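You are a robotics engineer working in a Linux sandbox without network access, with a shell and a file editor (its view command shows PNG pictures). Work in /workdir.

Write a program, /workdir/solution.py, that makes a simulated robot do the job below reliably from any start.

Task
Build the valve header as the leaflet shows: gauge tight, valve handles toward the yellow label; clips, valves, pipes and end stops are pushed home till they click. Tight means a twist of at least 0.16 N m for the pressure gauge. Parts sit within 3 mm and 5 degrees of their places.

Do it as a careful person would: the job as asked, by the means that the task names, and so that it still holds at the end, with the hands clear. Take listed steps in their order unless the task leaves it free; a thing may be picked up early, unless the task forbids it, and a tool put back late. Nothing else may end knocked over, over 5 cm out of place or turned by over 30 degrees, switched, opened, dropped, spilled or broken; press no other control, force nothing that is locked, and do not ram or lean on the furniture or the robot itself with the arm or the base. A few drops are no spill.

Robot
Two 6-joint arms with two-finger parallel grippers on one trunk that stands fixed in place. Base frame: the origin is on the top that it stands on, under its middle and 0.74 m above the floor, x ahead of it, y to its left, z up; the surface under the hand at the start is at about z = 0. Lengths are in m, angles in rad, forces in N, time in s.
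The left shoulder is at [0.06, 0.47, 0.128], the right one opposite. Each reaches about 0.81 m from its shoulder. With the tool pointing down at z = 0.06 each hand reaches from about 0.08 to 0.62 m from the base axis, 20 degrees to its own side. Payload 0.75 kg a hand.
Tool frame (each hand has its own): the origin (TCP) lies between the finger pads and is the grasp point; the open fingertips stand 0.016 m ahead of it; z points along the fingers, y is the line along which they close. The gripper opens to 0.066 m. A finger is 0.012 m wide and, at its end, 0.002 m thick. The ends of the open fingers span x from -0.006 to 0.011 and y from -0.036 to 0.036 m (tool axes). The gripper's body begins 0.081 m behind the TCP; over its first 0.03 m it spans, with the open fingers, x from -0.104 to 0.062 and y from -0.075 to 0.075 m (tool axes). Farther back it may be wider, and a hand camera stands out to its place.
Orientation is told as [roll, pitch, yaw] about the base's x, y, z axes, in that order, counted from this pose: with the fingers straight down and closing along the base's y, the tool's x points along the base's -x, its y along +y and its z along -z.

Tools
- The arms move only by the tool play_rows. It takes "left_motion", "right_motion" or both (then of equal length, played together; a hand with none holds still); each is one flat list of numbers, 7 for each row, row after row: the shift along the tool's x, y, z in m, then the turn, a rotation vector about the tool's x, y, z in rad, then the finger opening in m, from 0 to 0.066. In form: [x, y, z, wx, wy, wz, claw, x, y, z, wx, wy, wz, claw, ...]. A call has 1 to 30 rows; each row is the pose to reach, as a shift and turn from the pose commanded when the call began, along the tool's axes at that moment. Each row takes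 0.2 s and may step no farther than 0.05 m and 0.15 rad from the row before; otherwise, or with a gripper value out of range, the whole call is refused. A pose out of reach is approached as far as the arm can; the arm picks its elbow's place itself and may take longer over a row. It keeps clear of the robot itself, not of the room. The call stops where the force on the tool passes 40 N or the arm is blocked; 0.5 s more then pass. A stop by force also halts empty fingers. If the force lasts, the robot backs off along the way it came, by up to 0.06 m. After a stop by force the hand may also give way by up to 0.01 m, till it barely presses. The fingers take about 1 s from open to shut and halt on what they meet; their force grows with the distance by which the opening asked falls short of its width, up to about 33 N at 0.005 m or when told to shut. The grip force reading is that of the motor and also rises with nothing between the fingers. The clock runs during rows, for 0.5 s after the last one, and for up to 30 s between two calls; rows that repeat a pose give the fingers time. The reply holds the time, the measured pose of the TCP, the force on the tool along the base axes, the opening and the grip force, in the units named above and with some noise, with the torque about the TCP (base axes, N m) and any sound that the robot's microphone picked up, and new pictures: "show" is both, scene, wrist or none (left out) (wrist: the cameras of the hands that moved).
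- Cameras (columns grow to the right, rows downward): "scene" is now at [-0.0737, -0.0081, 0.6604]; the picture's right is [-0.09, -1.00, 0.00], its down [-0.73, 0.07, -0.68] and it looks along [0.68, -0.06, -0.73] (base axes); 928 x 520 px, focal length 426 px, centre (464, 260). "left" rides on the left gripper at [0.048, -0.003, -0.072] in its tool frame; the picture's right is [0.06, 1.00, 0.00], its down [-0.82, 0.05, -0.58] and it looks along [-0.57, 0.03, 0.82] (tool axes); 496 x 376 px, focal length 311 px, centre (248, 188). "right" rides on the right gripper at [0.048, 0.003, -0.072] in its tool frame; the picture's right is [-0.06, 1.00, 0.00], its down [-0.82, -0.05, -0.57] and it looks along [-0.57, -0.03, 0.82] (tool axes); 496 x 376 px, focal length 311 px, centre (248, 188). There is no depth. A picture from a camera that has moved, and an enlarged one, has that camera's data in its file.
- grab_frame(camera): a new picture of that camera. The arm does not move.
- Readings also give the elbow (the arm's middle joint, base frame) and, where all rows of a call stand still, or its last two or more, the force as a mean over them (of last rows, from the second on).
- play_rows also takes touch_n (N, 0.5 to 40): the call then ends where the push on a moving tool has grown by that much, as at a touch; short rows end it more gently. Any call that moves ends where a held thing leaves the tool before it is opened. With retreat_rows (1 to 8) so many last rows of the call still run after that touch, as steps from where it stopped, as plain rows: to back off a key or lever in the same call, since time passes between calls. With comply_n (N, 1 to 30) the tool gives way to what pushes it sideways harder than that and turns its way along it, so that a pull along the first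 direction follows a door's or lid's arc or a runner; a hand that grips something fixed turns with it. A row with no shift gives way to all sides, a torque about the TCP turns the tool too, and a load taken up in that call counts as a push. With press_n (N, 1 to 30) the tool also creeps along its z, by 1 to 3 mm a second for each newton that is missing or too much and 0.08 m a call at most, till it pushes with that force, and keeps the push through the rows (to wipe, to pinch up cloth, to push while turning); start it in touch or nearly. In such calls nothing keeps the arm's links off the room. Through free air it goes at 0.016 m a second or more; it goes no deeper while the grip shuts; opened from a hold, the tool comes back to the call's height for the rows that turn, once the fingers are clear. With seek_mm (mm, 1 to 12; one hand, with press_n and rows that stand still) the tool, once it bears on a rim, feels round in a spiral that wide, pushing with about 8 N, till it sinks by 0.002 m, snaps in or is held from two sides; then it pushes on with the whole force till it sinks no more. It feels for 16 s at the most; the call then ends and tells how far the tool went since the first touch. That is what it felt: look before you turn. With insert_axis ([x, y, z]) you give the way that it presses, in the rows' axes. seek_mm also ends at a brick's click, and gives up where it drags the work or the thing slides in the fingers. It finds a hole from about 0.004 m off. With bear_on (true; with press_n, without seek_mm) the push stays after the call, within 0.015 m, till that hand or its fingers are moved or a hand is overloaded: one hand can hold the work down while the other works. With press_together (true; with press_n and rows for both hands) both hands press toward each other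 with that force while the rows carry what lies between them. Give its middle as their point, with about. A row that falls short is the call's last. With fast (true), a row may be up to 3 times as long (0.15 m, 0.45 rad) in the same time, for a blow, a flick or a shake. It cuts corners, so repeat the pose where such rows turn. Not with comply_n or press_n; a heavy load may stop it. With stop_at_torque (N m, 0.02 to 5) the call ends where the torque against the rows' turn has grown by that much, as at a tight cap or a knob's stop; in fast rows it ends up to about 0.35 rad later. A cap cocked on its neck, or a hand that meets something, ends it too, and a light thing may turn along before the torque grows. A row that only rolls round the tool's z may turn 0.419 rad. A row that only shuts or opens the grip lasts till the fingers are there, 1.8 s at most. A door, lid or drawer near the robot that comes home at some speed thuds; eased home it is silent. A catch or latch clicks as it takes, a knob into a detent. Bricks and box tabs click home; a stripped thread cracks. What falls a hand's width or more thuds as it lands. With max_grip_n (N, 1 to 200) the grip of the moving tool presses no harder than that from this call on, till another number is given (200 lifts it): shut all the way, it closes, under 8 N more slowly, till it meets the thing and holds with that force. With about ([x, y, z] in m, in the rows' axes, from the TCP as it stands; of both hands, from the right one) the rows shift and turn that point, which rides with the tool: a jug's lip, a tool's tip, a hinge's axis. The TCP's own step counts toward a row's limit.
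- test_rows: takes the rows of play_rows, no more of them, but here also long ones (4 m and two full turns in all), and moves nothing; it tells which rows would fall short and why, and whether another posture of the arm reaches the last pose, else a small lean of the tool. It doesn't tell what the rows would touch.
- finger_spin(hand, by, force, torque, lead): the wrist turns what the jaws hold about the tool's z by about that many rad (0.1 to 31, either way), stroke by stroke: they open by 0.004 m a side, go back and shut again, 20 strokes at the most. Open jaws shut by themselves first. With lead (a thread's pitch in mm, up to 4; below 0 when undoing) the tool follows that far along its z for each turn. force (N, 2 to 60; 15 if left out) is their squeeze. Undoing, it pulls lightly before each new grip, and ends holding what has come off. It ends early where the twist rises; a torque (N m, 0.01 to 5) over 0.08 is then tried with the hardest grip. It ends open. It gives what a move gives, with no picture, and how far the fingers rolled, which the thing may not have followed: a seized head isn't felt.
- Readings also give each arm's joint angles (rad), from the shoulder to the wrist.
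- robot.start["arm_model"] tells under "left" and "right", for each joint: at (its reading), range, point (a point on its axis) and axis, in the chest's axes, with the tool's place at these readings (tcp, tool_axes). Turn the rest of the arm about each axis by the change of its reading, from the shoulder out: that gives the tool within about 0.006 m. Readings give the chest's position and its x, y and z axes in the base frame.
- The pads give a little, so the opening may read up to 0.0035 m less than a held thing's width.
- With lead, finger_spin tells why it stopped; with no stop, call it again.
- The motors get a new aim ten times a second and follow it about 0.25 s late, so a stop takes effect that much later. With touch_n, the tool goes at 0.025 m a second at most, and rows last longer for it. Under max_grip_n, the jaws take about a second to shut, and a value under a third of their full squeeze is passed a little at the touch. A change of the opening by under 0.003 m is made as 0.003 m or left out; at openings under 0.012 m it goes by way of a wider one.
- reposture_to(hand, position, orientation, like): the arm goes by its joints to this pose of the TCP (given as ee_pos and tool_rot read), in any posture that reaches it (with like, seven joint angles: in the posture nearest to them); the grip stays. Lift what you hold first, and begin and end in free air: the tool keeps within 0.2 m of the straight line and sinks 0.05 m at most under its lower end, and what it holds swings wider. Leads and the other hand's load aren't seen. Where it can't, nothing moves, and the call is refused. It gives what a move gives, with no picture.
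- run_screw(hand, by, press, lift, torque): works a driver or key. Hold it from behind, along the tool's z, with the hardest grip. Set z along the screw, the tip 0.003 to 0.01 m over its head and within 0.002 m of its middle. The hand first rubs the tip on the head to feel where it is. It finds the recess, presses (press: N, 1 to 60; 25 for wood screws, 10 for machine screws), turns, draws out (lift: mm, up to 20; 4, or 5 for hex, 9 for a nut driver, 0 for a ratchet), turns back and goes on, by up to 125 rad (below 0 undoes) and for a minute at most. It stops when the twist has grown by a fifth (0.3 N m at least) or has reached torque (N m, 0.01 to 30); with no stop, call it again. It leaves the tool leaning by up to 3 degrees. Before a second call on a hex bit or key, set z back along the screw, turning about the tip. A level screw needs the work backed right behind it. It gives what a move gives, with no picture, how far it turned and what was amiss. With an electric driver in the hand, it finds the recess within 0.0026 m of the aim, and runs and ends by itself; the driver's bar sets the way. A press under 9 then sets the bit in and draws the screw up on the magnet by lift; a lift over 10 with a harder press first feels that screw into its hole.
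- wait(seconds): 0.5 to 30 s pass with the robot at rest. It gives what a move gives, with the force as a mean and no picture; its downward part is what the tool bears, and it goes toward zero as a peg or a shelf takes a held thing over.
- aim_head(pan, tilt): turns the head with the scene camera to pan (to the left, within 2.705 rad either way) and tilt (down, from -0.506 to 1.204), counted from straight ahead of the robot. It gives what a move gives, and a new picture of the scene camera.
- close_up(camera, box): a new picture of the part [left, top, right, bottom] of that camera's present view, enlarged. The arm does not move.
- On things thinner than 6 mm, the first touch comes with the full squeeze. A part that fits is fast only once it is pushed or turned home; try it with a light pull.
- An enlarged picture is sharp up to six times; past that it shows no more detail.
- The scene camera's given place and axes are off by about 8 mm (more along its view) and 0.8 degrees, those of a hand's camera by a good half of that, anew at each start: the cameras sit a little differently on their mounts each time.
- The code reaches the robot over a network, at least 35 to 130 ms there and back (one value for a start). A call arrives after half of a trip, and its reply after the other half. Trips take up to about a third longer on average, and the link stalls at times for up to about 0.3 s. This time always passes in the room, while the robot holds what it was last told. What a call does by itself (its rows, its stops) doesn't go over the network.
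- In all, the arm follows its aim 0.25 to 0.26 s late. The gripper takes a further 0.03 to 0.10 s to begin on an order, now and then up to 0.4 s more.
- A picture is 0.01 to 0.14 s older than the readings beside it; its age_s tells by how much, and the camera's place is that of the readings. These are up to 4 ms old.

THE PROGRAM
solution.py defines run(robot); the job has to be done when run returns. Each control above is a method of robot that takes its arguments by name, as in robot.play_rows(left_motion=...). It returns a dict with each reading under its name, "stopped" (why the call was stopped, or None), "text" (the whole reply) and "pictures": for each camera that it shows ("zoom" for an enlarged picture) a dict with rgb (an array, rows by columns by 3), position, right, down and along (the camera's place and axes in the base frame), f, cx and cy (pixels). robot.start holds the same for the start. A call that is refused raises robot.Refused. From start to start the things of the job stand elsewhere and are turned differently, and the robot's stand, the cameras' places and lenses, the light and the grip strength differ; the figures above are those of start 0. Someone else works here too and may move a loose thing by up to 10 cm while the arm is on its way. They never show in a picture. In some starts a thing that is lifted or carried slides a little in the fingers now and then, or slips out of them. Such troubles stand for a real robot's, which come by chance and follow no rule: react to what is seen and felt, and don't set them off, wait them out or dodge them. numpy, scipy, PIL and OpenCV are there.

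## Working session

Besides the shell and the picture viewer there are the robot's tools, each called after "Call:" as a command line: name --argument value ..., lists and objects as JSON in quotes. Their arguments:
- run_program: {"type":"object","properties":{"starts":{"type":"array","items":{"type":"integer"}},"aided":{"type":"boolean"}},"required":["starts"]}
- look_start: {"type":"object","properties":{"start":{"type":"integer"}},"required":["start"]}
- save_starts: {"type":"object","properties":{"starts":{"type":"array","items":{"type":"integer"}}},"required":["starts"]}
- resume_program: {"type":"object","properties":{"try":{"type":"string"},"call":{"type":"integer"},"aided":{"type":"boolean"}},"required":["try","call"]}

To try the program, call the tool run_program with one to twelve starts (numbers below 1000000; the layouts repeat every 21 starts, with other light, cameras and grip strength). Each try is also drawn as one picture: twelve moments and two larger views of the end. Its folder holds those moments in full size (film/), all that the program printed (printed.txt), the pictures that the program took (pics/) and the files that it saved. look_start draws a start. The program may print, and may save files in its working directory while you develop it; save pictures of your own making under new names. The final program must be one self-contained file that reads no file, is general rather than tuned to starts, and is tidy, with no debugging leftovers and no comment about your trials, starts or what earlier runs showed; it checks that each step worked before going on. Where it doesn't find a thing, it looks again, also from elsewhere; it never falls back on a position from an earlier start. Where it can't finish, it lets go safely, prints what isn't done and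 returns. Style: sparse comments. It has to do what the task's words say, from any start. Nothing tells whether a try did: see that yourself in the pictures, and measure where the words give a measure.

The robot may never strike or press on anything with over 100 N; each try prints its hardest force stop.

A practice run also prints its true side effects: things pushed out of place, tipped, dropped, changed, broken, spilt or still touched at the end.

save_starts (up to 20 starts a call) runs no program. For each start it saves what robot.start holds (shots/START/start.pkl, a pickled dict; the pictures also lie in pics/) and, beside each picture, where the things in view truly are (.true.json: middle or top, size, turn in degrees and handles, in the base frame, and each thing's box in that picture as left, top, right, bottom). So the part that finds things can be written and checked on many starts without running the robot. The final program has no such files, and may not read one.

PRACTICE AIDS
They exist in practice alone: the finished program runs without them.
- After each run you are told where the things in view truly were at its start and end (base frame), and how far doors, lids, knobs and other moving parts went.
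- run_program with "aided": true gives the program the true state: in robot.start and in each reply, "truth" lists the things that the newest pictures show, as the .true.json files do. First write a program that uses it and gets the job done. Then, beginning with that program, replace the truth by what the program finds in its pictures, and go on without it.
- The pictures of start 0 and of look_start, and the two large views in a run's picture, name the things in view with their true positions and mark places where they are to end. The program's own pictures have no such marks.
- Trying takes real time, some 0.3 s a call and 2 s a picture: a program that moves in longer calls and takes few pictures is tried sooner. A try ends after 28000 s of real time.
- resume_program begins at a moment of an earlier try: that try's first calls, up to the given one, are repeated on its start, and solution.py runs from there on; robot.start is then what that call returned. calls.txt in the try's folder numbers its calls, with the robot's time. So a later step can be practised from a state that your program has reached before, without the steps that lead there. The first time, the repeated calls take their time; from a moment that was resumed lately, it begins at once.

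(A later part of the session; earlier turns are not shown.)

```bash
cd /workdir; cat src/f_hand.py src/g_plan.py
```

```text
# ---------------------------------------------------------------- one arm

SAG = np.array([0, 45, 23, 90, 60, 0]) * 1e-3
PLAY = np.array([5, 7, 7, 2.5, 2.6, 8]) * 1e-3
RUB = np.array([0, .26, .25, 0, 0, 0])
STIFFNESS = np.array([150, 195, 215, 50, 70, 15]) * 1e3
HEAVY = 3.
WRIST_DRAG, TIGHT = .16, .42
MIDDLE = np.array([425., 0, 14])


class Trouble(Exception):
    """A step went wrong and has to be looked at anew."""


class Blocked(Trouble):
    """No grip on a part leads to its place."""


def park_pose(side):
    return pose([350, -540 * side, 270], DOWN)


class Hand:
    """One arm. Joint angles are as read, poses are true ones, by what the hand camera has shown."""

    def __init__(self, robot, side):
        self.robot, self.side = robot, side
        self.name = 'left' if side == LEFT else 'right'
        self.take(robot.start)
        self.aim, self.opening = self.read, OPEN
        self.lens, self.gain = lens(side), 1.
        self.trim = np.zeros((2, 6))
        self.held, self.grip, self.span, self.firm, self.load = None, None, 0., False, 0.
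        self.heard, self.astray, self.loaded_reach = '', False, 655.
        # joint offsets, the bench's shift and turn, and what is left at the tool
        self.error = np.zeros(16)
        self.doubt = np.diag(np.r_[[2 * DEG] * 6, 8, 8, 5, .5 * DEG, [1] * 3, [.35 * DEG] * 3] ** 2)
        self.seen_at = self.q

    def take(self, reply):
        get = lambda key: np.array(reply[f'{self.name}_{key}'], float)
        self.read = pose(get('ee_pos') * 1e3, Rotation.from_euler('xyz', get('tool_rot')).as_matrix() @ DOWN)
        self.q = inverse(self.side, self.read)[0]
        self.width, self.force, self.torque = float(get('width')) * 1e3, get('force'), get('torque')
        self.reply = reply

    def frames(self, error):
        return shifted(turn(error[9] * Z, MIDDLE), error[6:9]), pose(error[10:13], rot(error[13:]))

    def pose(self, q=None, error=None):
        error = self.error if error is None else error
        world, tool = self.frames(error)
        return world @ forward(self.side, (self.q if q is None else q) + error[:6]) @ tool

    def solve(self, T):
        """Joint angles for tool poses, and the room that is left to the limits (below 0 is out of reach)."""
        world, tool = self.frames(self.error)
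        q, short = inverse(self.side, inv(world) @ T @ inv(tool))
        q = q - self.error[:6]
        q[..., 3::2] = (q[..., 3::2] + PI) % (2 * PI) - PI
        return q, np.minimum(q - LOW, HIGH - q).min(-1) - short / 100

    def points(self, q, opening):
        return apply(self.frames(self.error)[0], arm_points(self.side, q + self.error[:6], opening))

    def shape(self, T=None):
        T = self.pose() if T is None else T
        _, wrist, elbow = links(self.side, self.q + self.error[:6])
        arm = [rod(32, -20, norm(b - a), BLACK, a, unit(b - a)) for a, b in ((wrist, elbow), (elbow, shoulder(self.side)))]
        return (finger_shape(self.width) + GRIPPER).at(T) + Shape(arm)

    def slope(self, q):
        T = self.pose(q)
        return np.array([np.r_[gap(T, self.pose(q, self.error + e))] for e in 1e-5 * np.eye(16)]).T * 1e5

    def leeway(self):
        """How far the tool may be from where it is thought to be, after the way since the last look."""
        fade = np.exp(-norm(self.q - self.seen_at) / 1.5)
        self.seen_at = self.q
        self.error[10:] *= fade
        keep = np.r_[np.ones(10), np.full(6, fade)]
        self.doubt = self.doubt * np.outer(keep, keep) + np.diag((1 - keep ** 2) * np.r_[np.zeros(10), [1] * 3, [.35 * DEG] * 3] ** 2)
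        H = self.slope(self.q)
        return np.linalg.cholesky(H @ self.doubt @ H.T + np.diag([.5] * 3 + [.2 * DEG] * 3) ** 2)

    def correct(self, T, cov):
        for _ in range(2):
            H = self.slope(self.q)
            K = self.doubt @ H.T @ np.linalg.inv(H @ self.doubt @ H.T + cov)
            if _ == 0:
                before = self.error
            self.error = before + K @ (np.r_[gap(self.pose(), T)] + H @ (self.error - before))
        self.doubt = self.doubt - K @ H @ self.doubt

    def command(self, q, way, force):
        """What to ask of the soft joints so that they come to q, going this way and exerting this force."""
        T = forward(self.side, q[:, None] + 1e-4 * np.eye(7, 6, -1))
        tip, body = T[..., :3, 3], T[..., 2, 3] - 100 * T[..., 2, 2]
        lever = (body[:, :1] - body[:, 1:]) * 10
        torque = np.einsum('nji,ni->nj', (tip[:, 1:] - tip[:, :1]) * 1e4, np.broadcast_to(force + self.load * Z, (len(q), 3)))
        trim = self.trim.mean(0) + way * (self.trim[1] - self.trim[0]) / 2
        twist = torque / STIFFNESS - SAG * lever
        return q + twist + way * (PLAY + RUB * np.abs(twist)) + trim

    def send(self, aims, opening=None, **options):
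        """Plays commanded poses; tells why the robot stopped, if it did."""
        self.opening = self.opening if opening is None else float(np.clip(opening, 0, OPEN))
        rows, last = [], self.aim
        for T in aims:
            v, w = gap(last, T)
            n = int(max(norm(v) / 48, norm(w) / .145)) + 1
            rows += [blend(last, T, i / n) for i in range(1, n)] + [T]
            last = T
        for i in range(0, len(rows), 30):
            steps = [inv(self.aim) @ T for T in rows[i:i + 30]]
            motion = [float(v) for D in steps for v in (*D[:3, 3] / 1e3, *rotvec(D), self.opening / 1e3)]
            reply = self.robot.play_rows(**{self.name + '_motion': motion}, **options)
            self.take(reply)
            self.heard += str(reply.get('heard', ''))
            self.aim = rows[i:i + 30][-1]
            why = reply['stopped'] or next((key for key in reply if 'out of reach' in key), None)
            if why:
                if 'left the tool' in why:
                    self.lose()
                self.aim, self.astray = self.pushing(0), True
                return why

    def follow(self, path, opening=None, learn=True, **options):
        """Goes along joint angles and leaves the joints at rest in the middle of their friction."""
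        path = np.array(path)
        steps = np.diff(np.vstack([self.q, path]), axis=0)
        way = np.zeros_like(steps)
        for i, step in enumerate(steps):
            way[i] = np.where(np.abs(step) > 2e-4, np.sign(step), way[i - 1])
        moved = np.abs(path - self.q).max(0) > 4e-4
        way *= moved
        self.trim *= np.exp(-np.abs(steps).sum(0).max() / 2)
        rows = np.vstack([path, path[-1], path[-1]]), np.vstack([way, way[-1], 0 * way[-1]])
        why = self.send(forward(self.side, self.command(*rows, np.zeros(3))), opening, **options)
        if why:
            raise Trouble(why)
        if learn:
            miss = np.clip(path[-1] - self.q, -.012, .012) * moved
            self.trim += miss * np.where(way[-1] == np.array([[-1], [1]]), .6, .3)

    def straight(self, T, step):
        """Joint angles along the straight line to a pose, or None."""
        start = self.pose()
        v, w = gap(start, T)
        n = int(max(norm(v) / step, norm(w) * 250 / step)) + 1
        q, room = self.solve(np.array([blend(start, T, i / n) for i in range(n + 1)]))
        if room.min() > min(room[0], 0) - .05 and np.abs(np.diff(q, axis=0)).max() < 1:
            return q[1:]

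    def can_slide(self, T):
        return self.straight(T, 10) is not None

    def slide(self, T, step, **options):
        path = self.straight(T, step)
        if path is None:
            raise Trouble('out of reach')
        self.follow(path, **options)

    def reach(self, T, step, within=1.5):
        """Slides to a pose, and once more if the joints came to rest beside it."""
        for _ in range(2):
            self.slide(T, step)
            if norm((T - self.pose())[:3, 3]) < within:
                break

    def pushing(self, force):
        """The command with which the arm, where it stands, pushes straight down with a force."""
        lever = jacobian(self.side, self.q)[2]
        way = -np.sign(lever * force) * (np.abs(lever) > 30)
        return forward(self.side, self.command(self.q[None], way, -force * Z)[0])

    def bear(self, force):
        return self.send([self.pushing(force)] * 2)

    def stir(self, T, radius):
        """Rubs what it holds round in a circle about a pose."""
        turns = np.arange(1, 25) * PI / 8
        circle = [shifted(T, radius * min(1, a / (PI / 2)) * heading(a)) for a in turns]
        self.follow(self.solve(np.array(circle))[0], learn=False)

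    def twist(self, by):
        """Rolls the tool clockwise till it meets a firm twist; tells by how much the twist has grown."""
        felt = lambda: -self.torque @ self.read[:3, 2]
        self.send([self.aim @ turn(.1 * Z)])
        left = by - .1
        while left > .01:
            step = min(left, .03 if felt() > WRIST_DRAG + .1 else .6)
            self.send([self.aim @ turn(step * s * Z) for s in np.linspace(0, 1, int(step / .11) + 2)[1:]], stop_at_torque=.45)
            left -= step
            if felt() > WRIST_DRAG + TIGHT:
                break
        return felt() - WRIST_DRAG

    def raised(self, q, by):
        """Joint angles with the tool higher by so much, and nearer to the shoulder if need be."""
        T = self.pose(q)
        for inward in (0, .3, .7, 1.2):
            up, room = self.solve(shifted(T, by * (Z + inward * unit((shoulder(self.side) - T[:3, 3]) * [1, 1, 0]))))
            if room > 0 and np.abs(up - q).max() < 1.2 and up[2] > (BENT if self.load > HEAVY else min(q[2] - .05, .8)):
                return up
        return q - np.array([0, by / 500, 0, 0, 0, 0])

    def rise(self, by):
        self.follow(np.linspace(self.q, self.raised(self.q, by), int(by / 5) + 2)[1:])

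    def lift(self, height):
        T = shifted(self.pose(), height * Z)
        for _ in range(2):
            if self.can_slide(T):
                self.slide(T, 8)
            else:
                self.rise(T[2, 3] - self.pose()[2, 3])
            if self.pose()[2, 3] > T[2, 3] - 5:
                return True

    def jaws(self, opening, **options):
        why = self.send([self.aim] * 2, opening, **options)
        if why:
            raise Trouble(why)

    def parked(self):
        return norm((self.pose() - park_pose(self.side))[:3, 3]) < 60

    def lose(self):
        if self.held is not None:
            self.held.T = self.held.last = None
        self.held, self.load = None, 0.

    def rest_at(self, q):
        """Goes to joint angles that lie in free air, which also makes sure of the commanded pose."""
        self.trim[:] = 0
        q = self.command(q[None], 0, 0)[0]
        self.aim, self.astray = forward(self.side, q), False
        turns = Rotation.from_matrix(self.aim[:3, :3] @ DOWN).as_euler('xyz')
        self.take(self.robot.reposture_to(hand=self.name, position=list(self.aim[:3, 3] / 1e3), orientation=list(turns),
                                          like=list(np.insert(q, 2, 0))))

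    def view(self, around=None, radius=0):
        """A picture by the hand camera, enlarged on a ball if one is given."""
        if around is None:
            picture = self.robot.grab_frame(camera=self.name)['pictures'][self.name]
        else:
            picture = enlarge(self.robot, self.name, self.pose() @ self.lens, self.wide, around, radius, 3)
        view = View(picture, self.gain)
        self.q = inverse(self.side, view.told @ inv(lens(self.side)))[0]
        view.T = self.pose() @ self.lens
        return view


def enlarge(robot, camera, T, wide, around, radius, most):
    L = apply(inv(T), around)
    centre = wide.centre + wide.f * L[:2] / L[2]
    half = wide.size / 2 * np.clip(2 * radius * wide.f / L[2] / wide.size[1], 1 / most, 1)
    centre = np.clip(centre, half, wide.size - half)
    return robot.close_up(camera=camera, box=[int(round(v)) for v in np.r_[centre - half, centre + half]])['pictures']['zoom']


# ---------------------------------------------------------------- grips and plans

PAD, TIP = np.array([3., 0, 7]), np.array([3., 0, 15])
BACK, SPARE, SNUG = 55., 12., 7.
REGRIP = 6.


class Grips:
    """Tool poses in a part's axes, as kinds by twins, with their widths and costs; firm ones will do to fit it."""

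    def __init__(self, part):
        rows = []
        for centre, across, width, cost, firm, *shallow in self.pinches(part):
            along = unit(np.cross(across, -Z if abs(across[2]) < .9 else X))
            base = np.c_[along, across, np.cross(along, across)]
            for pitch in np.arange(-180, 180, 7.5 if part.kind == 'valve' else 5.625 if part.round else 11.25):
                for flip in (0, PI)[:1 if part.round and abs(across[2]) < .9 else 2]:
                    R = base @ rot(pitch * DEG * Y) @ rot(flip * Z)
                    rows.append((pose(centre - R @ (PAD + sum(shallow) * Z), R), width, cost, firm))
        T, self.width, self.cost, self.firm = (np.array(a) for a in zip(*rows))
        free = np.ones(len(T), bool)
        for back in (0, 8, 18, 32):
            P = hand_points(T @ pose(-back * Z), np.minimum(self.width + SPARE, OPEN))
            free &= (part.shape.distance(P.reshape(-1, 3)).min(0).reshape(len(T), -1) - HAND[:, 4] - WARY[:len(HAND)] / 2).min(1) > .3
        faces = np.array([(x, s, 15 - b, .1 * b + 1.3) for b in (-2, 2, 6, 12, 20, 30) for s in (-1, 1)
                          for x in np.linspace(-3.5 - .36 * b, 9.5 + .25 * b, 5)])
        P = np.tile(faces[:, :3], (len(T), 1, 1))
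        P[..., 1] *= self.width[:, None] / 2 + faces[:, 3]
        P = P @ np.swapaxes(T[:, :3, :3], 1, 2) + T[:, None, :3, 3]
        free &= part.shape.distance(P.reshape(-1, 3)).min(0).reshape(len(T), -1).min(1) > 0
        self.width, self.cost, self.firm = self.width[free], self.cost[free], self.firm[free]
        self.T = part.twins @ T[free, None]

    @staticmethod
    def pinches(part):
        p = lambda *v: np.array(v, float)
        if part.kind == 'header':
            yield from ((p(0, y, 1), X, 25.4, 0, True) for y in (-5,))
            yield from ((p(0, -23, 27.5), heading(a * DEG), 15.8, 3, True) for a in range(0, 180, 15))
        elif part.kind == 'clip':
            yield p(0, 0, 12), X, 45, 0, True
            yield p(0, 0, 15), Y, 20, 1.5, False
            yield from ((p(0, 0, 15), heading((90 + a) * DEG), 20 + .65 * abs(a), 2 + abs(a) / 10, False) for a in (-32, -16, 16, 32))
        elif part.kind == 'gauge':
            yield p(.8, 0, 45), Y, 50, 0, True
            yield p(.8, 0, 50), X, 22.5, 0, True
            yield from ((p(.8, 0, 45), rot(a * DEG * X) @ Y, 50, abs(a) / 30, True) for a in (-50, -25, 25, 50))
            yield from ((p(0, 0, 8), heading(a * DEG), 21.4, 4, False) for a in (60, 90, 120))
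        elif part.kind == 'valve':
            yield from ((p(0, 0, 31) + 6.6 * heading(a * DEG), heading(a * DEG), 37.3, 0, True) for a in (-16.3, 0, 16.3))
            yield from ((p(0, 0, z), Y, 23, .5, True) for z in (24, 38))
            yield from ((p(0, 0, z), heading(a * DEG), 24, 2.5, z > 31) for z in (6, 55) for a in range(15, 180, 30))
            yield p(0, 0, 31), Z, 62, 4, False
        elif part.kind == 'pipe':
            yield from ((p(0, 0, z), Y, 16, cost, True) for z, cost in ((55, 0), (70, .3)))
        else:
            yield from ((p(0, 0, z), Y, 24, cost, True) for z, cost in ((12.5, 0), (8, .5)))
            yield p(0, 0, 11), Z, 22, 2, False
            yield p(0, 0, 16), Y, 24, 3, False, 4


def clearance(obstacles, P, radii, reach=25.):
    """Least gap between balls (poses by balls by 3) and the obstacles or the table, for each pose."""
    least = np.minimum(P[..., 2] - radii, reach)
    lo, hi = obstacles.hulls().min(1), obstacles.hulls().max(1)
    flat, r = P.reshape(-1, 3), np.broadcast_to(radii, P.shape[:-1]).ravel()
    least = least.ravel()
    pad = (r + reach)[:, None]
    upper, lower = flat + pad, flat - pad
    for k in np.flatnonzero((lo < upper.max(0)).all(1) & (hi > lower.min(0)).all(1)):
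        i = np.flatnonzero(upper[:, 1] > lo[k, 1])
        i = i[(lower[i] < hi[k]).all(1) & (upper[i] > lo[k]).all(1)]
        if len(i):
            least[i] = np.minimum(least[i], obstacles.only([k]).distance(flat[i])[0] - r[i])
    return least.reshape(P.shape[:-1]).min(-1)


def lift_of(part):
    return {'header': 36., 'pipe': 28., 'valve': 28.}.get(part.kind, 22.)


def free_spots(bench, part):
    """A level spot with room for a part in each zone of the table."""
    tall = bench.shape(part)
    tall = tall.only(tall.hulls()[..., 2].max(1) > BOARD_TOP + 3)
    spots = np.array([(x, y, 0.) for x in np.arange(300, 601, 20) for y in np.arange(-480, 481, 20)])
    spots[:, 2] = [bench.ground(p) for p in spots]
    margin = min(part.radius, 40) + 22
    level = [all(bench.ground(p + margin * heading(a)) == p[2] for a in np.arange(8) * PI / 4) for p in spots]
    space = tall.distance(spots + 12 * Z).min(0)
    merit = np.where(level & (space > margin - 5) & (spots[:, 2] <= BOARD_TOP), np.minimum(space, 75), -np.inf)
    merit -= ramp(np.hypot(spots[:, 0] - 60, np.abs(spots[:, 1]) - 470), 480, 720) * 25
    if part.T is not None:
        merit -= np.linalg.norm(spots - part.centre(), axis=1) / 40
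    zone = np.digitize(spots[:, 1], [-330, -170, -50, 50, 170, 330]) + 7 * ((spots[:, 0] < MIDDLE[0]) & (np.abs(spots[:, 1]) < 330))
    best = [np.where(zone == z, merit, -np.inf) for z in np.unique(zone)]
    return [spots[m.argmax()] for m in best if m.max() > -np.inf]


def free_drags(bench, part):
    """Shifts along rays, and whether a part can be slid so far over what it lies on."""
    near, skin = bench.shape(part), apply(part.T, part.skin[::2])
    near = near.only(near.hulls()[..., 2].max(1) > skin[:, 2].min() + 3).near(part.centre(), part.radius + 170)
    least = max(min(8, near.distance(skin).min(initial=9) - .5), 1)
    shifts = np.array([np.outer(range(0, 161, 8), heading(a)) for a in np.arange(0, 2 * PI, PI / 18)])
    free = np.zeros(shifts.shape[:2], bool)
    for ray, ok in zip(shifts, free):
        for i, v in enumerate(ray):
            if i and (near.distance(skin + v).min(initial=9) < least or bench.ground(part.centre() + v) != bench.ground(part.centre())):
                break
            ok[i] = True
    return shifts, free


class Planner:
    """Finds the grips, and the places to put a part down between them, that bring it to a goal."""

    def __init__(self, bench, hands, part, goals, extra=(), avoid=()):
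        self.bench, self.hands, self.part, self.avoid = bench, hands, part, avoid
        self.obstacles = bench.shape(part)
        self.grips = part.grips = getattr(part, 'grips', None) or Grips(part)
        self.goals, self.extra = goals, list(extra)
        self.finish = np.min([self.table(T, True) for T in goals], 0) + np.where(self.grips.firm, 0, np.inf)
        self.places = None

    def rate(self, hand, tools, widths, exact, level=0., first=False, look=False):
        """Cost of holding the part, and of coming and going, with each of these tool poses."""
        cost = np.full(len(tools), np.inf)
        i = np.flatnonzero(tools[:, 2, 2] < .3)
        poses = np.array([tools[i], tools[i] @ pose(-BACK * Z), pose(lift_of(self.part) * Z) @ tools[i]])
        q, room = hand.solve(poses)
        room = np.where(np.abs(q - q[0]).max((0, 2)) < 1, room.min(0), -1)
        if self.part.weight > HEAVY:
            room = np.minimum(room - .15 * (not look), (hand.loaded_reach + 160 * first - stretch(hand.side, tools[i, :3, 3])) / 150)
            room = np.minimum(room, q[::2, :, 2].min(0) - BENT + .4 * first)
        keep = np.flatnonzero(room > 0)
        opening = np.minimum(widths[i[keep]] + SNUG, OPEN)
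        gaps = (hand_points(poses[0, keep], opening)[..., 2] - (RADII + WARY)[:len(HAND)]).min(1, initial=99) - level
        keep, opening, gaps = keep[gaps > -1], opening[gaps > -1], gaps[gaps > -1]
        if exact and len(keep):
            path = np.array([q[0, keep] + s * (q[n, keep] - q[0, keep]) for n, s in ((1, 0), (1, .2), (1, .5), (1, 1), (2, 1))])
            gaps = clearance(self.obstacles, hand.points(path, opening), RADII + WARY, 6).min(0)
        i, room, lean = i[keep], room[keep], np.arccos(-tools[i[keep], 2, 2])
        tight = 2 * ramp(gaps, 3, 0) + 6 * ramp(gaps, 0, -2)
        cost[i] = np.where(gaps > -2, tight + 4 * ramp(room, .4, 0) ** 2 + .7 * lean ** 2, np.inf)
        cost[i] += 4 * ramp(q[0, keep, 2], .85, .35) ** 2
        if look:
            cost += 4 * ramp(tools[:, 2, :3] @ hand.lens[:3, 2], -.65, -.1)
        else:
            cost[i] += 3 * ramp(q[0, keep, 2], 1.15, .7)
        return cost

    def costs(self, hand, T, exact, first=False, look=True):
        g = self.grips
        level = 0 if exact else apply(T, self.part.skin)[:, 2].min()
        return self.rate(hand, (T @ g.T).reshape(-1, 4, 4), np.repeat(g.width, g.T.shape[1]), exact, level, first, look).reshape(g.T.shape[:2])

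    def table(self, T, exact, look=False):
        return np.array([self.costs(hand, T, exact, False, look).min(1) for hand in self.hands])

    def free_places(self):
        part, out = self.part, list(self.extra)
        tall = self.obstacles.only(self.obstacles.hulls()[..., 2].max(1) > BOARD_TOP + 3)
        for spot in free_spots(self.bench, part):
            for rest in part.lying(15 if part.kind in ('valve', 'header') else 30, True):
                T = shifted(rest, spot)
                stays = rest[2, 2] > .9 or part.kind != 'header'
                if stays and tall.distance(apply(T, part.skin[::3])).min() > 8 and not self.bench.straddles(part, T):
                    out.append(T)
        return out

    def survey_places(self):
        if self.places is None:
            self.places = self.free_places()
            self.exact = np.zeros(len(self.places), bool)
            self.tables = np.array([self.table(T, False) for T in self.places]).reshape(-1, *self.finish.shape)
            upright = np.array([abs(T[2, 2]) > .9 for T in self.places], bool)
            self.toll = REGRIP + 3 * (self.part.round & ~upright) + 1.5 * (upright & (self.part.radius > 30))

    def onward(self):
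        """The cost from each place on, and from each grip on."""
        held = self.finish + self.grips.cost
        lying = np.full(len(self.places), np.inf)
        for _ in range(3 * bool(self.places)):
            lying = (self.tables + held).min((1, 2)) + self.toll
            held = np.minimum(self.finish, (self.tables + lying[:, None, None]).min(0)) + self.grips.cost
        return lying, held

    def confirmed(self, place, lying, held):
        """Checks the places of the best plan from this place on for obstacles; true if all had been checked."""
        for _ in range(4):
            if not self.exact[place]:
                self.tables[place], self.exact[place] = self.table(self.places[place], True), True
                return False
            h, c = np.unravel_index((self.tables[place] + held).argmin(), held.shape)
            via = self.tables[:, h, c] + lying
            if self.finish[h, c] <= via.min():
                break
            place = via.argmin()
        return True

    def drag(self, hand, tool, width):
        """The shift by which a heavy part is best slid toward the shoulder before it is lifted."""
        shifts, free = self.drags
        q, room = hand.solve(np.array([shifted(tool, v) for v in shifts[free]]))
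        gaps = clearance(self.obstacles, hand.points(q, width), RADII + WARY, 1)
        ok = free.copy()
        ok[free] = (room > min(room[0], .1) - .02) & (gaps > gaps[0] - 1)
        v = shifts[np.logical_and.accumulate(ok, 1)]
        return v[(np.maximum(stretch(hand.side, tool[:3, 3] + v), hand.loaded_reach - 55) + .15 * np.linalg.norm(v, axis=1)).argmin()]

    def pick(self):
        """The hand, the tool's pose in the part's axes and the width for the next grip."""
        g, part = self.grips, self.part
        first = np.array([self.costs(hand, part.T, True, True) for hand in self.hands])
        if part.weight > HEAVY:
            self.drags = free_drags(self.bench, part)
            for h, c, t in np.argwhere(np.isfinite(first)):
                hand, tool = self.hands[h], part.T @ g.T[c, t]
                over = stretch(hand.side, tool[:3, 3] + self.drag(hand, tool, g.width[c])) - hand.loaded_reach
                first[h, c, t] += 8 * ramp(over, -50, 0) if over < 0 else np.inf
        for side, T in self.avoid:
            D = np.linalg.norm((part.T @ g.T - T)[..., :3, :3], axis=(-1, -2))
            first[[hand.side for hand in self.hands].index(side)] += 2.5 * np.exp(-(D / .5) ** 2)
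        held = self.finish + g.cost
        if (first.min(2) + held).min() > REGRIP + 1:
            self.survey_places()
            while self.places:
                lying, held = self.onward()
                h, c = np.unravel_index((first.min(2) + held).argmin(), held.shape)
                via = self.tables[:, h, c] + lying
                if self.finish[h, c] <= via.min() or self.confirmed(via.argmin(), lying, held):
                    break
        total = first + held[..., None]
        h, c, t = np.unravel_index(total.argmin(), total.shape)
        self.total = total.min()
        if not np.isfinite(self.total):
            raise Blocked(f'no grip brings the {part.name} to its place')
        return self.hands[h], g.T[c, t], g.width[c], g.firm[c]

    def put(self, hand, firm):
        """Where to take the held part, as which twin, and whether that is a goal."""
        def best(T, exact):
            poses = T @ self.part.twins
            level = 0 if exact else apply(T, self.part.skin)[:, 2].min()
            cost = self.rate(hand, poses @ hand.grip, np.full(len(poses), hand.width), exact, level)
            cost += .1 * np.abs(hand.solve(poses @ hand.grip)[0] - hand.q).max(1)
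            return cost.min(), T, self.part.twins[cost.argmin()]

        cost, *goal = min((best(T, True) for T in self.goals), key=lambda b: b[0])
        cost += 0 if firm else np.inf
        if cost > REGRIP + 2:
            self.survey_places()
            found = [best(T, False) for T in self.places]
            checked = set()
            while self.places:
                lying, held = self.onward()
                via = np.array([f[0] for f in found]) + np.minimum(lying, 80)
                i = int(via.argmin())
                if not via[i] < cost:
                    break
                if i not in checked:
                    found[i] = best(self.places[i], True)
                    checked.add(i)
                elif self.confirmed(i, lying, held):
                    return *found[i][1:], False
        if not np.isfinite(cost):
            raise Trouble(f'no way on with the {self.part.name} as it is held')
        return *goal, True


def route(hand, goal, obstacles, opening):
    """Joint angles along a free way to the goal, arched as high as it needs to be."""
    def gaps(path):
        P, n = hand.points(path, opening), len(HAND)
        least = np.minimum(clearance(obstacles, P[:, :n], (RADII + WARY)[:n]), clearance(obstacles, P[:, n:], RADII[n:]))
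        if hand.held is None:
            return least
        T = hand.pose(path) @ inv(hand.grip)
        P = hand.held.skin[::3] @ np.swapaxes(T[:, :3, :3], 1, 2) + T[:, None, :3, 3]
        return np.minimum(least, clearance(obstacles, P, 1.))

    def levelled(path):
        """Keeps a heavy part from tilting on the way."""
        T = hand.pose(path)
        ups = T[:, :3, :3] @ hand.grip[2, :3]
        want = ups[0] + np.outer(np.linspace(0, 1, len(path)), ups[-1] - ups[0])
        q, room = hand.solve(np.array([nudged(A, 0, swing(a, b)) for A, a, b in zip(T, ups, want)]))
        return q if room.min() > -.03 and np.abs(np.diff(q, axis=0)).max() < .5 else path

    def spaced(corners, step):
        fine = np.concatenate([np.linspace(a, b, 30, endpoint=False) for a, b in zip(corners, corners[1:])] + [corners[-1:]])
        fine = levelled(fine) if heavy else fine
        P = hand.points(fine, opening)[:, [0, len(HAND) - 4, len(HAND) - 1]]
        way = np.r_[0, np.cumsum(np.linalg.norm(np.diff(P, axis=0), axis=-1).max(1) + 1e-6)]
        at = np.linspace(0, way[-1], int(way[-1] / step) + 2)
        return np.array([np.interp(at, way, joint) for joint in fine.T]).T, at

    def ways():
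        yield [start, goal]
        heights = [hand.pose(q)[2, 3] for q in (start, goal)]
        for top in np.arange(min(heights) + 25, 380, 25):
            a, b = (hand.raised(q, max(top - z, 15)) for q, z in zip((start, goal), heights))
            yield [start, a, b, goal]
            yield [start, a, (a + b) / 2 - [0, .25, 0, 0, 0, 0], b, goal]
        for n in range(200):
            if best[1] > -3 - n / 25:
                return
            a, b = (hand.raised(q, RNG.uniform(20, 200)) for q in (start, goal))
            via = [a + s * (b - a) + RNG.normal(size=6) * [.2, .2, .2, .3, .3, .5] - [0, .2, 0, 0, 0, 0]
                   for s in ((.5,), (.15, .85))[n % 2]]
            yield [start, a, *np.clip(via, LOW + [0, 0, .77, 0, 0, 0], HIGH), b, goal]

    start, heavy = hand.q, hand.load > HEAVY
    ends = np.minimum(gaps(np.array([start, goal])).min(), 6) - 3
    best = -np.inf, -np.inf, None
    for corners in ways():
        path, at = spaced(corners, 12)
        margin = (gaps(path) - np.minimum(ends + np.minimum(at, at[-1] - at) / 5, 16)).min()
        best = max(best, (min(margin, 0) - at[-1] / 100, margin, corners), key=lambda b: b[0])
        if margin > 0:
            break
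    path, _ = spaced(best[2], 8)
    if best[1] < -8 and gaps(path).min() < 0:
        raise Trouble('no free way')
    at, i = [], 0
    while i < len(path) - 1:
        i += int(np.clip(1 + min(i, len(path) - 1 - i) / 2.5, 1, 2 if heavy else 5 if hand.held is None else 4))
        at.append(min(i, len(path) - 1))
    return path[at]
```

```bash
cd /workdir; cat src/b_parts.py src/h_eyes.py
```

```text
# ---------------------------------------------------------------- the parts

BOARD_TOP = 14.
BOARD_X, BOARD_Y = (-105., 225.), 350.
COLOURS = {'blue': BLUE, 'white': WHITE, 'red': RED}
HOLDER_X = {'blue': -55., 'white': 20., 'red': 95.}
SPIGOT_Y = {'blue': 32., 'white': -23., 'red': -78.}
STUD_Y, SADDLE_Y = 86.3, 125.3


def board_shape():
    s = [box(BOARD_X, BOARD_Y, (-BOARD_TOP, 0), WOOD), rod(5, 0, 8, WOOD, np.array([175., 310, 0]))]
    for a in (-1, 1):
        s += [box((56 * a, 68 * a), 30, (0, 8.5), WOOD), box(30, (171 * a, 183 * a), (0, 8.5), WOOD)]
    for x in HOLDER_X.values():
        s += [rod(7, 0, 11, WOOD, np.array([x, -235, 0])), rod(15, 0, 17, WOOD, np.array([x, 235, 0]))]
    return Shape(s)


def mount_shape():
    s = [box(55, 170, (0, 16), WHITE), box((31, 51), 65, (15, 16.1), BRASS)]
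    for y in (-SADDLE_Y, SADDLE_Y):
        span = (y - 12.3, y + 12.3)
        s.append(box(22.6, span, (16, 28), BLACK))
        for a in (-1, 1):
            s += [box((13.5 * a, 19.9 * a), span, (28, 53.5), BLACK), box((15.5 * a, 19.4 * a), span, (52.5, 55.5), BLACK)]
            s += [box((19.9 * a, 22.6 * a), (y + 10.6 * b, y + 12.3 * b), (28, 50.5), BLACK) for b in (-1, 1)]
    return Shape(s)


def header_shape():
    s = [box(12.7, 140, 12.7, BRASS), rod(11.7, -168, -150, BRASS, axis=Y), rod(6.9, 12.7, 24.5, BRASS, STUD_Y * Y)]
    for a in (-1, 1):
        s += [box(16, (140 * a, 149 * a), 14.8, BRASS), box(14.8, (140 * a, 149 * a), 16, BRASS),
              box(14.8, (145 * a, 150 * a), 14.8, BRASS)]
    for y in SPIGOT_Y.values():
        s += [rod(10.3, 12.7, 16, BRASS, y * Y), rod(7.9, 16, 32, COPPER, y * Y), rod(6.9, 31, 33, COPPER, y * Y)]
    return Shape(s)


def clip_shape():
    return Shape([box(22.5, 9.8, (13, 18.8), GREY)] + [box((20.1 * a, 22.5 * a), 9.8, (0, 13), GREY) for a in (-1, 1)])


def gauge_shape():
    return Shape([rod(10.7, 0, 15.5, BRASS), rod(5.4, 15.5, 21, BRASS), rod(25, -8.5, 12, BLACK, 45 * Z, X),
                  rod(23, -10.5, -8, BLACK, 45 * Z, X), rod(23, 11, 12.2, PLAIN, 45 * Z, X)])


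def valve_shape(c):
    return Shape([rod(12, .7, 16.8, c), rod(11.3, 0, 1, c), rod(11.3, 16.8, 43.8, BRASS), rod(12, 43.8, 61.3, c),
                  rod(11.3, 61, 62, c), rod(4.8, 10, 19, BRASS, 30 * Z, X), box((18.3, 25), 5.1, (12.6, 47.2), c),
                  ring(7.8, 0, c), ring(7.8, 62, c)])


def pipe_shape(c):
    return Shape([rod(8, 0, 85, c), ring(5.7, 0, c), ring(5.7, 85, c)])


def stop_shape(c):
    return Shape([rod(12, .5, 3.5, c), rod(12, 3.5, 7.8, PLAIN), rod(12, 7.8, 16, c), rod(12, 16, 19.8, c),
                  rod(10, 19.8, 22, c), ring(8, .5, c)])


def leaflet_shape():
    return Shape([slab([95, 0, 8], [-55, 0, 265], X, -3, (-210, 210), WHITE), box((-97, 90), 210, (0, 4), PLAIN)])


def tray_shape():
    walls = [box(*spans, (0, 26), RED) for a in (-1, 1) for spans in (((56 * a, 60 * a), 60), (60, (56 * a, 60 * a)))]
    return Shape([box(60, 60, (0, 3), RED)] + walls)


BOARD, MOUNT, LEAFLET, TRAY = board_shape(), mount_shape(), leaflet_shape(), tray_shape()
FLIP = turn(PI * Z)
UPEND = {'valve': turn(PI * X, 31 * Z), 'pipe': turn(PI * X, 42.5 * Z)}
LOOKALIKE = {'valve': UPEND['valve'], 'gauge': turn(PI * Z, .4 * X)}


class Part:
    """A loose thing: its shape, the ways it can lie (ups), and the turns that leave it looking the same (twins)."""

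    def __init__(self, name, shape, middle, ups, twins=(), colour=None):
        self.name, self.shape, self.middle, self.colour = name, shape, np.array(middle, float), colour
        self.kind = name.split()[-1]
        self.weight = {'header': 5.3, 'gauge': .7, 'valve': .4}.get(self.kind, .1)
        self.round = self.kind in ('pipe', 'stop')
        self.twins = np.array([np.eye(4)] + list(twins))
        self.stuffs = [s for s in np.unique(shape.stuff) if s < WOOD]
        P = np.concatenate([shape.points(*shape.outline(d * 1e4)[:2]) for d in (X, Y, X + Y, X - Y)])
        tips = (P @ np.r_[np.eye(3), -np.eye(3)].T).argmax(0)
        self.skin = P[np.r_[np.unique(np.round(P / 3.5), axis=0, return_index=True)[1], tips]]
        self.radius = np.linalg.norm(self.skin - self.middle, axis=1).max()
        self.rests = []
        for up in ups:
            R = frame(up, Z if abs(up[2]) < .9 else X).T
            self.rests.append(pose(np.r_[-(R @ self.middle)[:2], -(P @ R[2]).min()], R))
        self.T, self.last, self.hints, self.missed = None, None, [], []
        self.home, self.set_in, self.lead = False, 0, 0.

    def forget(self):
        self.last, self.T = self.last if self.T is None else self.T, None

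    def foot(self, T):
        return apply(T, self.skin)[:, 2].min()

    def centre(self, T=None):
        return apply(self.T if T is None else T, self.middle)

    def lying(self, step, both_ends=False):
        """Its poses on a level top, with the middle over the origin."""
        out = []
        upended = [rest @ UPEND[self.kind] for rest in self.rests if both_ends and self.kind == 'valve']
        for rest in self.rests + upended:
            whole = step if self.round and abs(rest[2, 2]) > .9 else 180 if self.kind == 'clip' and rest[2, 2] else 360
            out += [turn(a * DEG * Z) @ rest for a in np.arange(0, whole, step)]
        return out


def make_parts():
    spins = [turn(a * DEG * Z) for a in range(15, 360, 15)]
    upended = [UPEND['pipe'] @ A for A in [np.eye(4)] + spins]
    parts = [Part('header', header_shape(), (0, -3, 0), (Z, X, -X))]
    for colour, c in COLOURS.items():
        parts.append(Part(colour + ' pipe', pipe_shape(c), 42.5 * Z, (Z, X), spins + upended, colour))
    for colour, c in COLOURS.items():
        parts.append(Part(colour + ' valve', valve_shape(c), (2, 0, 31), ((-.28, .96, 0), Z), (), colour))
    parts.append(Part('gauge', gauge_shape(), 38 * Z, (Z, X, -X)))
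    for which in ('first', 'second'):
        parts.append(Part(which + ' clip', clip_shape(), 12 * Z, (Z, -Z, Y, X), [FLIP]))
    for colour, c in COLOURS.items():
        parts.append(Part(colour + ' stop', stop_shape(c), 11 * Z, (Z, -Z, X), spins, colour))
    return parts


# ---------------------------------------------------------------- looking

class Eyes:
    """Keeps the bench and the hands' true poses up to date from pictures."""

    def __init__(self, robot, bench, hands):
        self.robot, self.bench, self.hands = robot, bench, hands
        self.gain, self.fix = 1., np.eye(4)

    def arms(self):
        return join([hand.shape() for hand in self.hands])

    def scene(self, around, radius):
        view = View(enlarge(self.robot, 'scene', self.wide.T, self.wide, around, radius, 6), self.gain)
        view.T = self.fix @ view.told
        return view

    def tiles(self, x=450., y=230.):
        return [self.scene(np.array([x, side * y, 20]), 165) for side in (1, -1)]

    def find_bench(self):
        """Finds the mount and what stands about, and by them how the scene camera sits."""
        bench, mount = self.bench, Part('mount', MOUNT, (0, 0, 16), (Z,))
        mount.stuffs = [WHITE]
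        for pan, tilt in ((0, .85), (0, .8), (.08, .9), (-.08, .85)):
            picture = self.robot.aim_head(pan=pan, tilt=tilt)['pictures']['scene']
            self.wide, self.fix = View(picture), np.eye(4)
            self.gain = white_balance(self.scene(MIDDLE, 120).raw)
            self.wide, tiles = View(picture, self.gain), self.tiles()
            score, T = Search(self.wide, Bench(), mount).find()
            if T is not None:
                T = pose([T[0, 3], T[1, 3], BOARD_TOP], frame(Z, T[:3, 0] * np.sign(T[0, 0])))
                fit = Fit([self.wide], BOARD + MOUNT, T, leeway(8, 1.5))
                fit = Fit(tiles, BOARD + MOUNT, fit.T, leeway(3, .3))
                if fit.score > .25:
                    break
        else:
            raise Trouble('the mount is not to be seen')
        bench.board = bench.mount = pose([*fit.T[:2, 3], BOARD_TOP], frame(Z, fit.T[:3, 0]))
        self.fix = bench.board @ inv(fit.T)
        for view in tiles + [self.wide]:
            view.T = self.fix @ view.told
        stands = [Fit([self.wide], LEAFLET, pose([x, y, 0]), leeway([12, 12, .5], [.1, .1, 3]), tries=200)
                  for x in (165, 195) for y in range(-120, 181, 25)]
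        bench.clutter = [LEAFLET.at(max(stands, key=lambda f: f.score).T)]
        score, T = Search(self.wide, bench, Part('tray', TRAY, (0, 0, 13), (Z,))).find()
        if score > .25:
            bench.clutter.append(TRAY.at(T))
        for colour, x in HOLDER_X.items():
            bench[colour + ' pipe'].T = bench.board @ pose([x, 235, 0])
        self.survey(tiles)

    def spot(self, view, part, hidden, T=None, enough=.75):
        """Looks for a part in a view, first where it is thought to be."""
        search = Search(view, self.bench, part, hidden, None if T is None else part.centre(T))
        found = (0., None) if T is None else search.polish(T, 3)
        if found[0] < enough:
            score, A = search.find()
            if score > found[0] + .12 * (T is not None and A is not None and unlike(part, A, T) > 1):
                return score, A
        return found

    def ends(self, view, part, T, hidden):
        """The pose T as the twin nearest to the known one; a valve's ends are told by its collars and handle."""
        twins = [np.eye(4), LOOKALIKE[part.kind]] if part.kind in LOOKALIKE else part.twins
        if part.T is None:
            part.lead = 0.
        else:
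            T = max(T @ np.array(twins), key=lambda A: np.trace(A[:3, :3].T @ part.T[:3, :3]))
        if part.kind != 'valve':
            return T
        others = self.bench.shape(part).near(part.centre(T), 90) + hidden
        S = leeway([1, 1, .3], [1.5, 1.5, 2])
        fits = [Fit([view], part.shape, T @ A, S, others, part.middle, tries=150) for A in twins]
        lead = part.lead + fits[0].score - fits[1].score
        part.lead = abs(lead)
        return fits[lead < 0].T

    def note(self, part, T, eye):
        raised = part.foot(T) > 40 or part.kind == 'pipe' and abs(T[2, 2]) > .9
        part.T = T if raised else self.bench.settled(part, T, part.centre(T) - eye)

    def survey(self, tiles=None):
        """Looks for all loose parts with the scene camera."""
        tiles, hidden = tiles or self.tiles(), self.arms()
        loose = [p for p in self.bench.parts if not p.home and all(hand.held is not p for hand in self.hands)]
        for part in loose:
            if part.T is not None and not part.set_in:
                view = min(tiles, key=lambda v: norm(v.project(part.centre()) - v.size / 2))
                search = Search(view, self.bench, part, hidden)
                if search.visible(part.T) > .5 and search.polish(part.T)[0] < FOUND:
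                    part.forget()
        for part in loose:
            if part.T is None:
                part.hints = [part.last] * (part.last is not None) + self.scan(tiles, part, hidden)
                self.inspect(part, part.hints)
        lost = [part for part in loose if part.T is None]
        corners = lost and self.tiles(290., 370.)
        for part in lost:
            hints = self.scan(corners, part, hidden)
            self.inspect(part, hints)
            part.hints += hints[:1]

    def scan(self, views, part, hidden):
        found = [f for view in views for f in Search(view, self.bench, part, hidden).candidates() if f[0] > .2]
        return [T for _, T in sorted(found, key=lambda f: -f[0])[:3]]

    def inspect(self, part, poses, hand=None):
        """Close looks at where a part may be, from the head or from a hand."""
        look, hidden = (hand.view, self.carried(hand)) if hand else (self.scene, self.arms())
        found = [(FOUND, None, None)]
        for T in poses:
            view = look(part.centre(T), part.radius + 25)
            search = Search(view, self.bench, part, hidden, part.centre(T))
            score, T = surest([search.polish(T, 3), search.find()])
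            if score > SURE or score > FOUND and all(norm(part.centre(T) - p) > 25 for p in part.missed):
                found.append((score, T, view))
            if score > SURE:
                break
        _, T, view = surest(found)
        if T is not None:
            self.note(part, self.ends(view, part, T, hidden), view.eye)

    def seated(self, part):
        """Whether the head sees a part sit where it was put; the header is taken as it lies in its saddles."""
        spot, arms = part.centre(), self.arms()
        view = self.scene(spot, part.radius + 30)
        around = self.bench.shape(part).near(spot, part.radius + 60)
        sight = Fit([view], around, np.eye(4), leeway(1.5, .1), arms + part.shape.at(part.T), spot, tries=250)
        view.T = inv(sight.T) @ view.T
        S = leeway([.4, 1.5, 2], [1, .5, .1]) if part.kind == 'header' else leeway([.5, .5, 3], [1, 1, 3])
        fit = Fit([view], part.shape, part.T, S, arms + around, part.middle, tries=300)
        if part.kind == 'header' and fit.score > .3:
            part.T = shifted(part.T, np.clip(fit.T[1, 3] - part.T[1, 3], -2.5, 2.5) * Y)
        return fit

    def carried(self, hand):
        shape = finger_shape(hand.width).at(hand.pose())
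        return shape + (hand.held and hand.held.shape.at(hand.pose() @ inv(hand.grip)))

    def locate(self, hand, view=None, without=None):
        """Corrects the hand's pose by what its camera shows of the bench."""
        view = view or hand.view()
        T, S = hand.pose(), hand.leeway()
        view.T = T @ hand.lens
        world = self.bench.shape(hand.held, without).near(T[:3, 3], 450)
        rough = np.abs(S[:3]).max() > 4
        fits = [Fit([view], world, np.eye(4), S, self.carried(hand), T[:3, 3], tries=1200 if rough else 400) for _ in range(1 + 2 * rough)]
        fit = max(fits, key=lambda f: f.score)
        if fit.score > .2 and fit.count > 40:
            hand.correct(inv(fit.T) @ T, 4 * fit.cov + np.diag([.3] * 3 + [.1 * DEG] * 3) ** 2)
            view.T = hand.pose() @ hand.lens
        return view

    def calibrate(self, hand, shots):
        """From pictures with joint angles and openings: how the camera sits on the hand, then the arm's errors."""
        hand.gain = white_balance(np.concatenate([picture['rgb'] for picture, _, _ in shots]))
        views = [View(picture, hand.gain) for picture, _, _ in shots]
        fingers = [finger_shape(width, False) for _, _, width in shots]
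        for view in views:
            view.T = lens(hand.side)
        shifts = [Fit([view], shape, np.eye(4), leeway(5, .2)).T[:3, 3] for view, shape in zip(views, fingers)]
        T, S = pose(np.median(shifts, 0)), leeway(1.5, .3)
        for view, shape in zip(views, fingers):
            fit = Fit([view], shape, T, S, search=False)
            T, S = fit.T, np.linalg.cholesky(2 * fit.cov)
        hand.lens, hand.wide = inv(T) @ lens(hand.side), views[0]
        now = hand.q, hand.width
        for view, (_, hand.q, hand.width) in zip(views, shots):
            self.locate(hand, view)
        hand.q, hand.width = now

    def refit_grip(self, hand, view, wide=1.):
        """Finds how the held part sits in the fingers."""
        part, T = hand.held, hand.pose()
        others = finger_shape(hand.width).at(T) + GRIPPER.at(T) + self.bench.shape(part).near(T[:3, 3], 120)
        fits = []
        for factor in (wide, 2, 3.5):
            S = leeway(np.array([2.5, .6, 2.5]) * factor, np.array([2.5, 7, 2.5]) * factor, T)
            fits.append(Fit([view], part.shape, T @ inv(hand.grip), S, others, apply(hand.grip, PAD)))
            if fits[-1].score > .3:
                break
        fit = max(fits, key=lambda f: f.score - .02 * fits.index(f))
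        if fit.score > .22:
            hand.grip = inv(fit.T) @ T
        return fit

    def check_grip(self, hand):
        part = hand.held
        return self.refit_grip(hand, hand.view(part.centre(hand.pose() @ inv(hand.grip)), part.radius + 8)).score

    def held_pose(self, hand, spot, reach):
        """The held part's pose against what lies within reach of a spot, seen from the hand, then from the head."""
        part = hand.held
        target = self.bench.shape(part).near(spot, reach + 30)
        target = target.only(target.stuff != WOOD)
        near = hand.view(spot + 6 * Z, max(reach, 45))
        tool = hand.pose()
        grip = self.refit_grip(hand, near, .5)
        T = tool @ inv(hand.grip)
        aim = Fit([near], target, np.eye(4), leeway(1.2, .3), self.carried(hand), spot, tries=250)
        cov = moved_cov(grip.cov, spot - grip.about) * 2 + np.diag([.3] * 3 + [.2 * DEG] * 3) ** 2
        if aim.score > .2:
            T, tool, cov = inv(aim.T) @ T, inv(aim.T) @ tool, cov + 2 * aim.cov
        else:
            cov = cov + aim.S @ aim.S.T
        far = self.scene(spot + 15 * Z, reach + 20)
        arms = hand.other.shape() + hand.shape(tool)
        sight = Fit([far], target, np.eye(4), leeway(1.5, .1), arms + part.shape.at(T), spot, tries=250)
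        if sight.score > .2:
            far.T = inv(sight.T) @ far.T
            fit = Fit([far], part.shape, T, np.linalg.cholesky(cov), arms + target, apply(inv(T), spot), tries=250)
            if fit.score > .2:
                T = fit.T
        return T, grip.score
```

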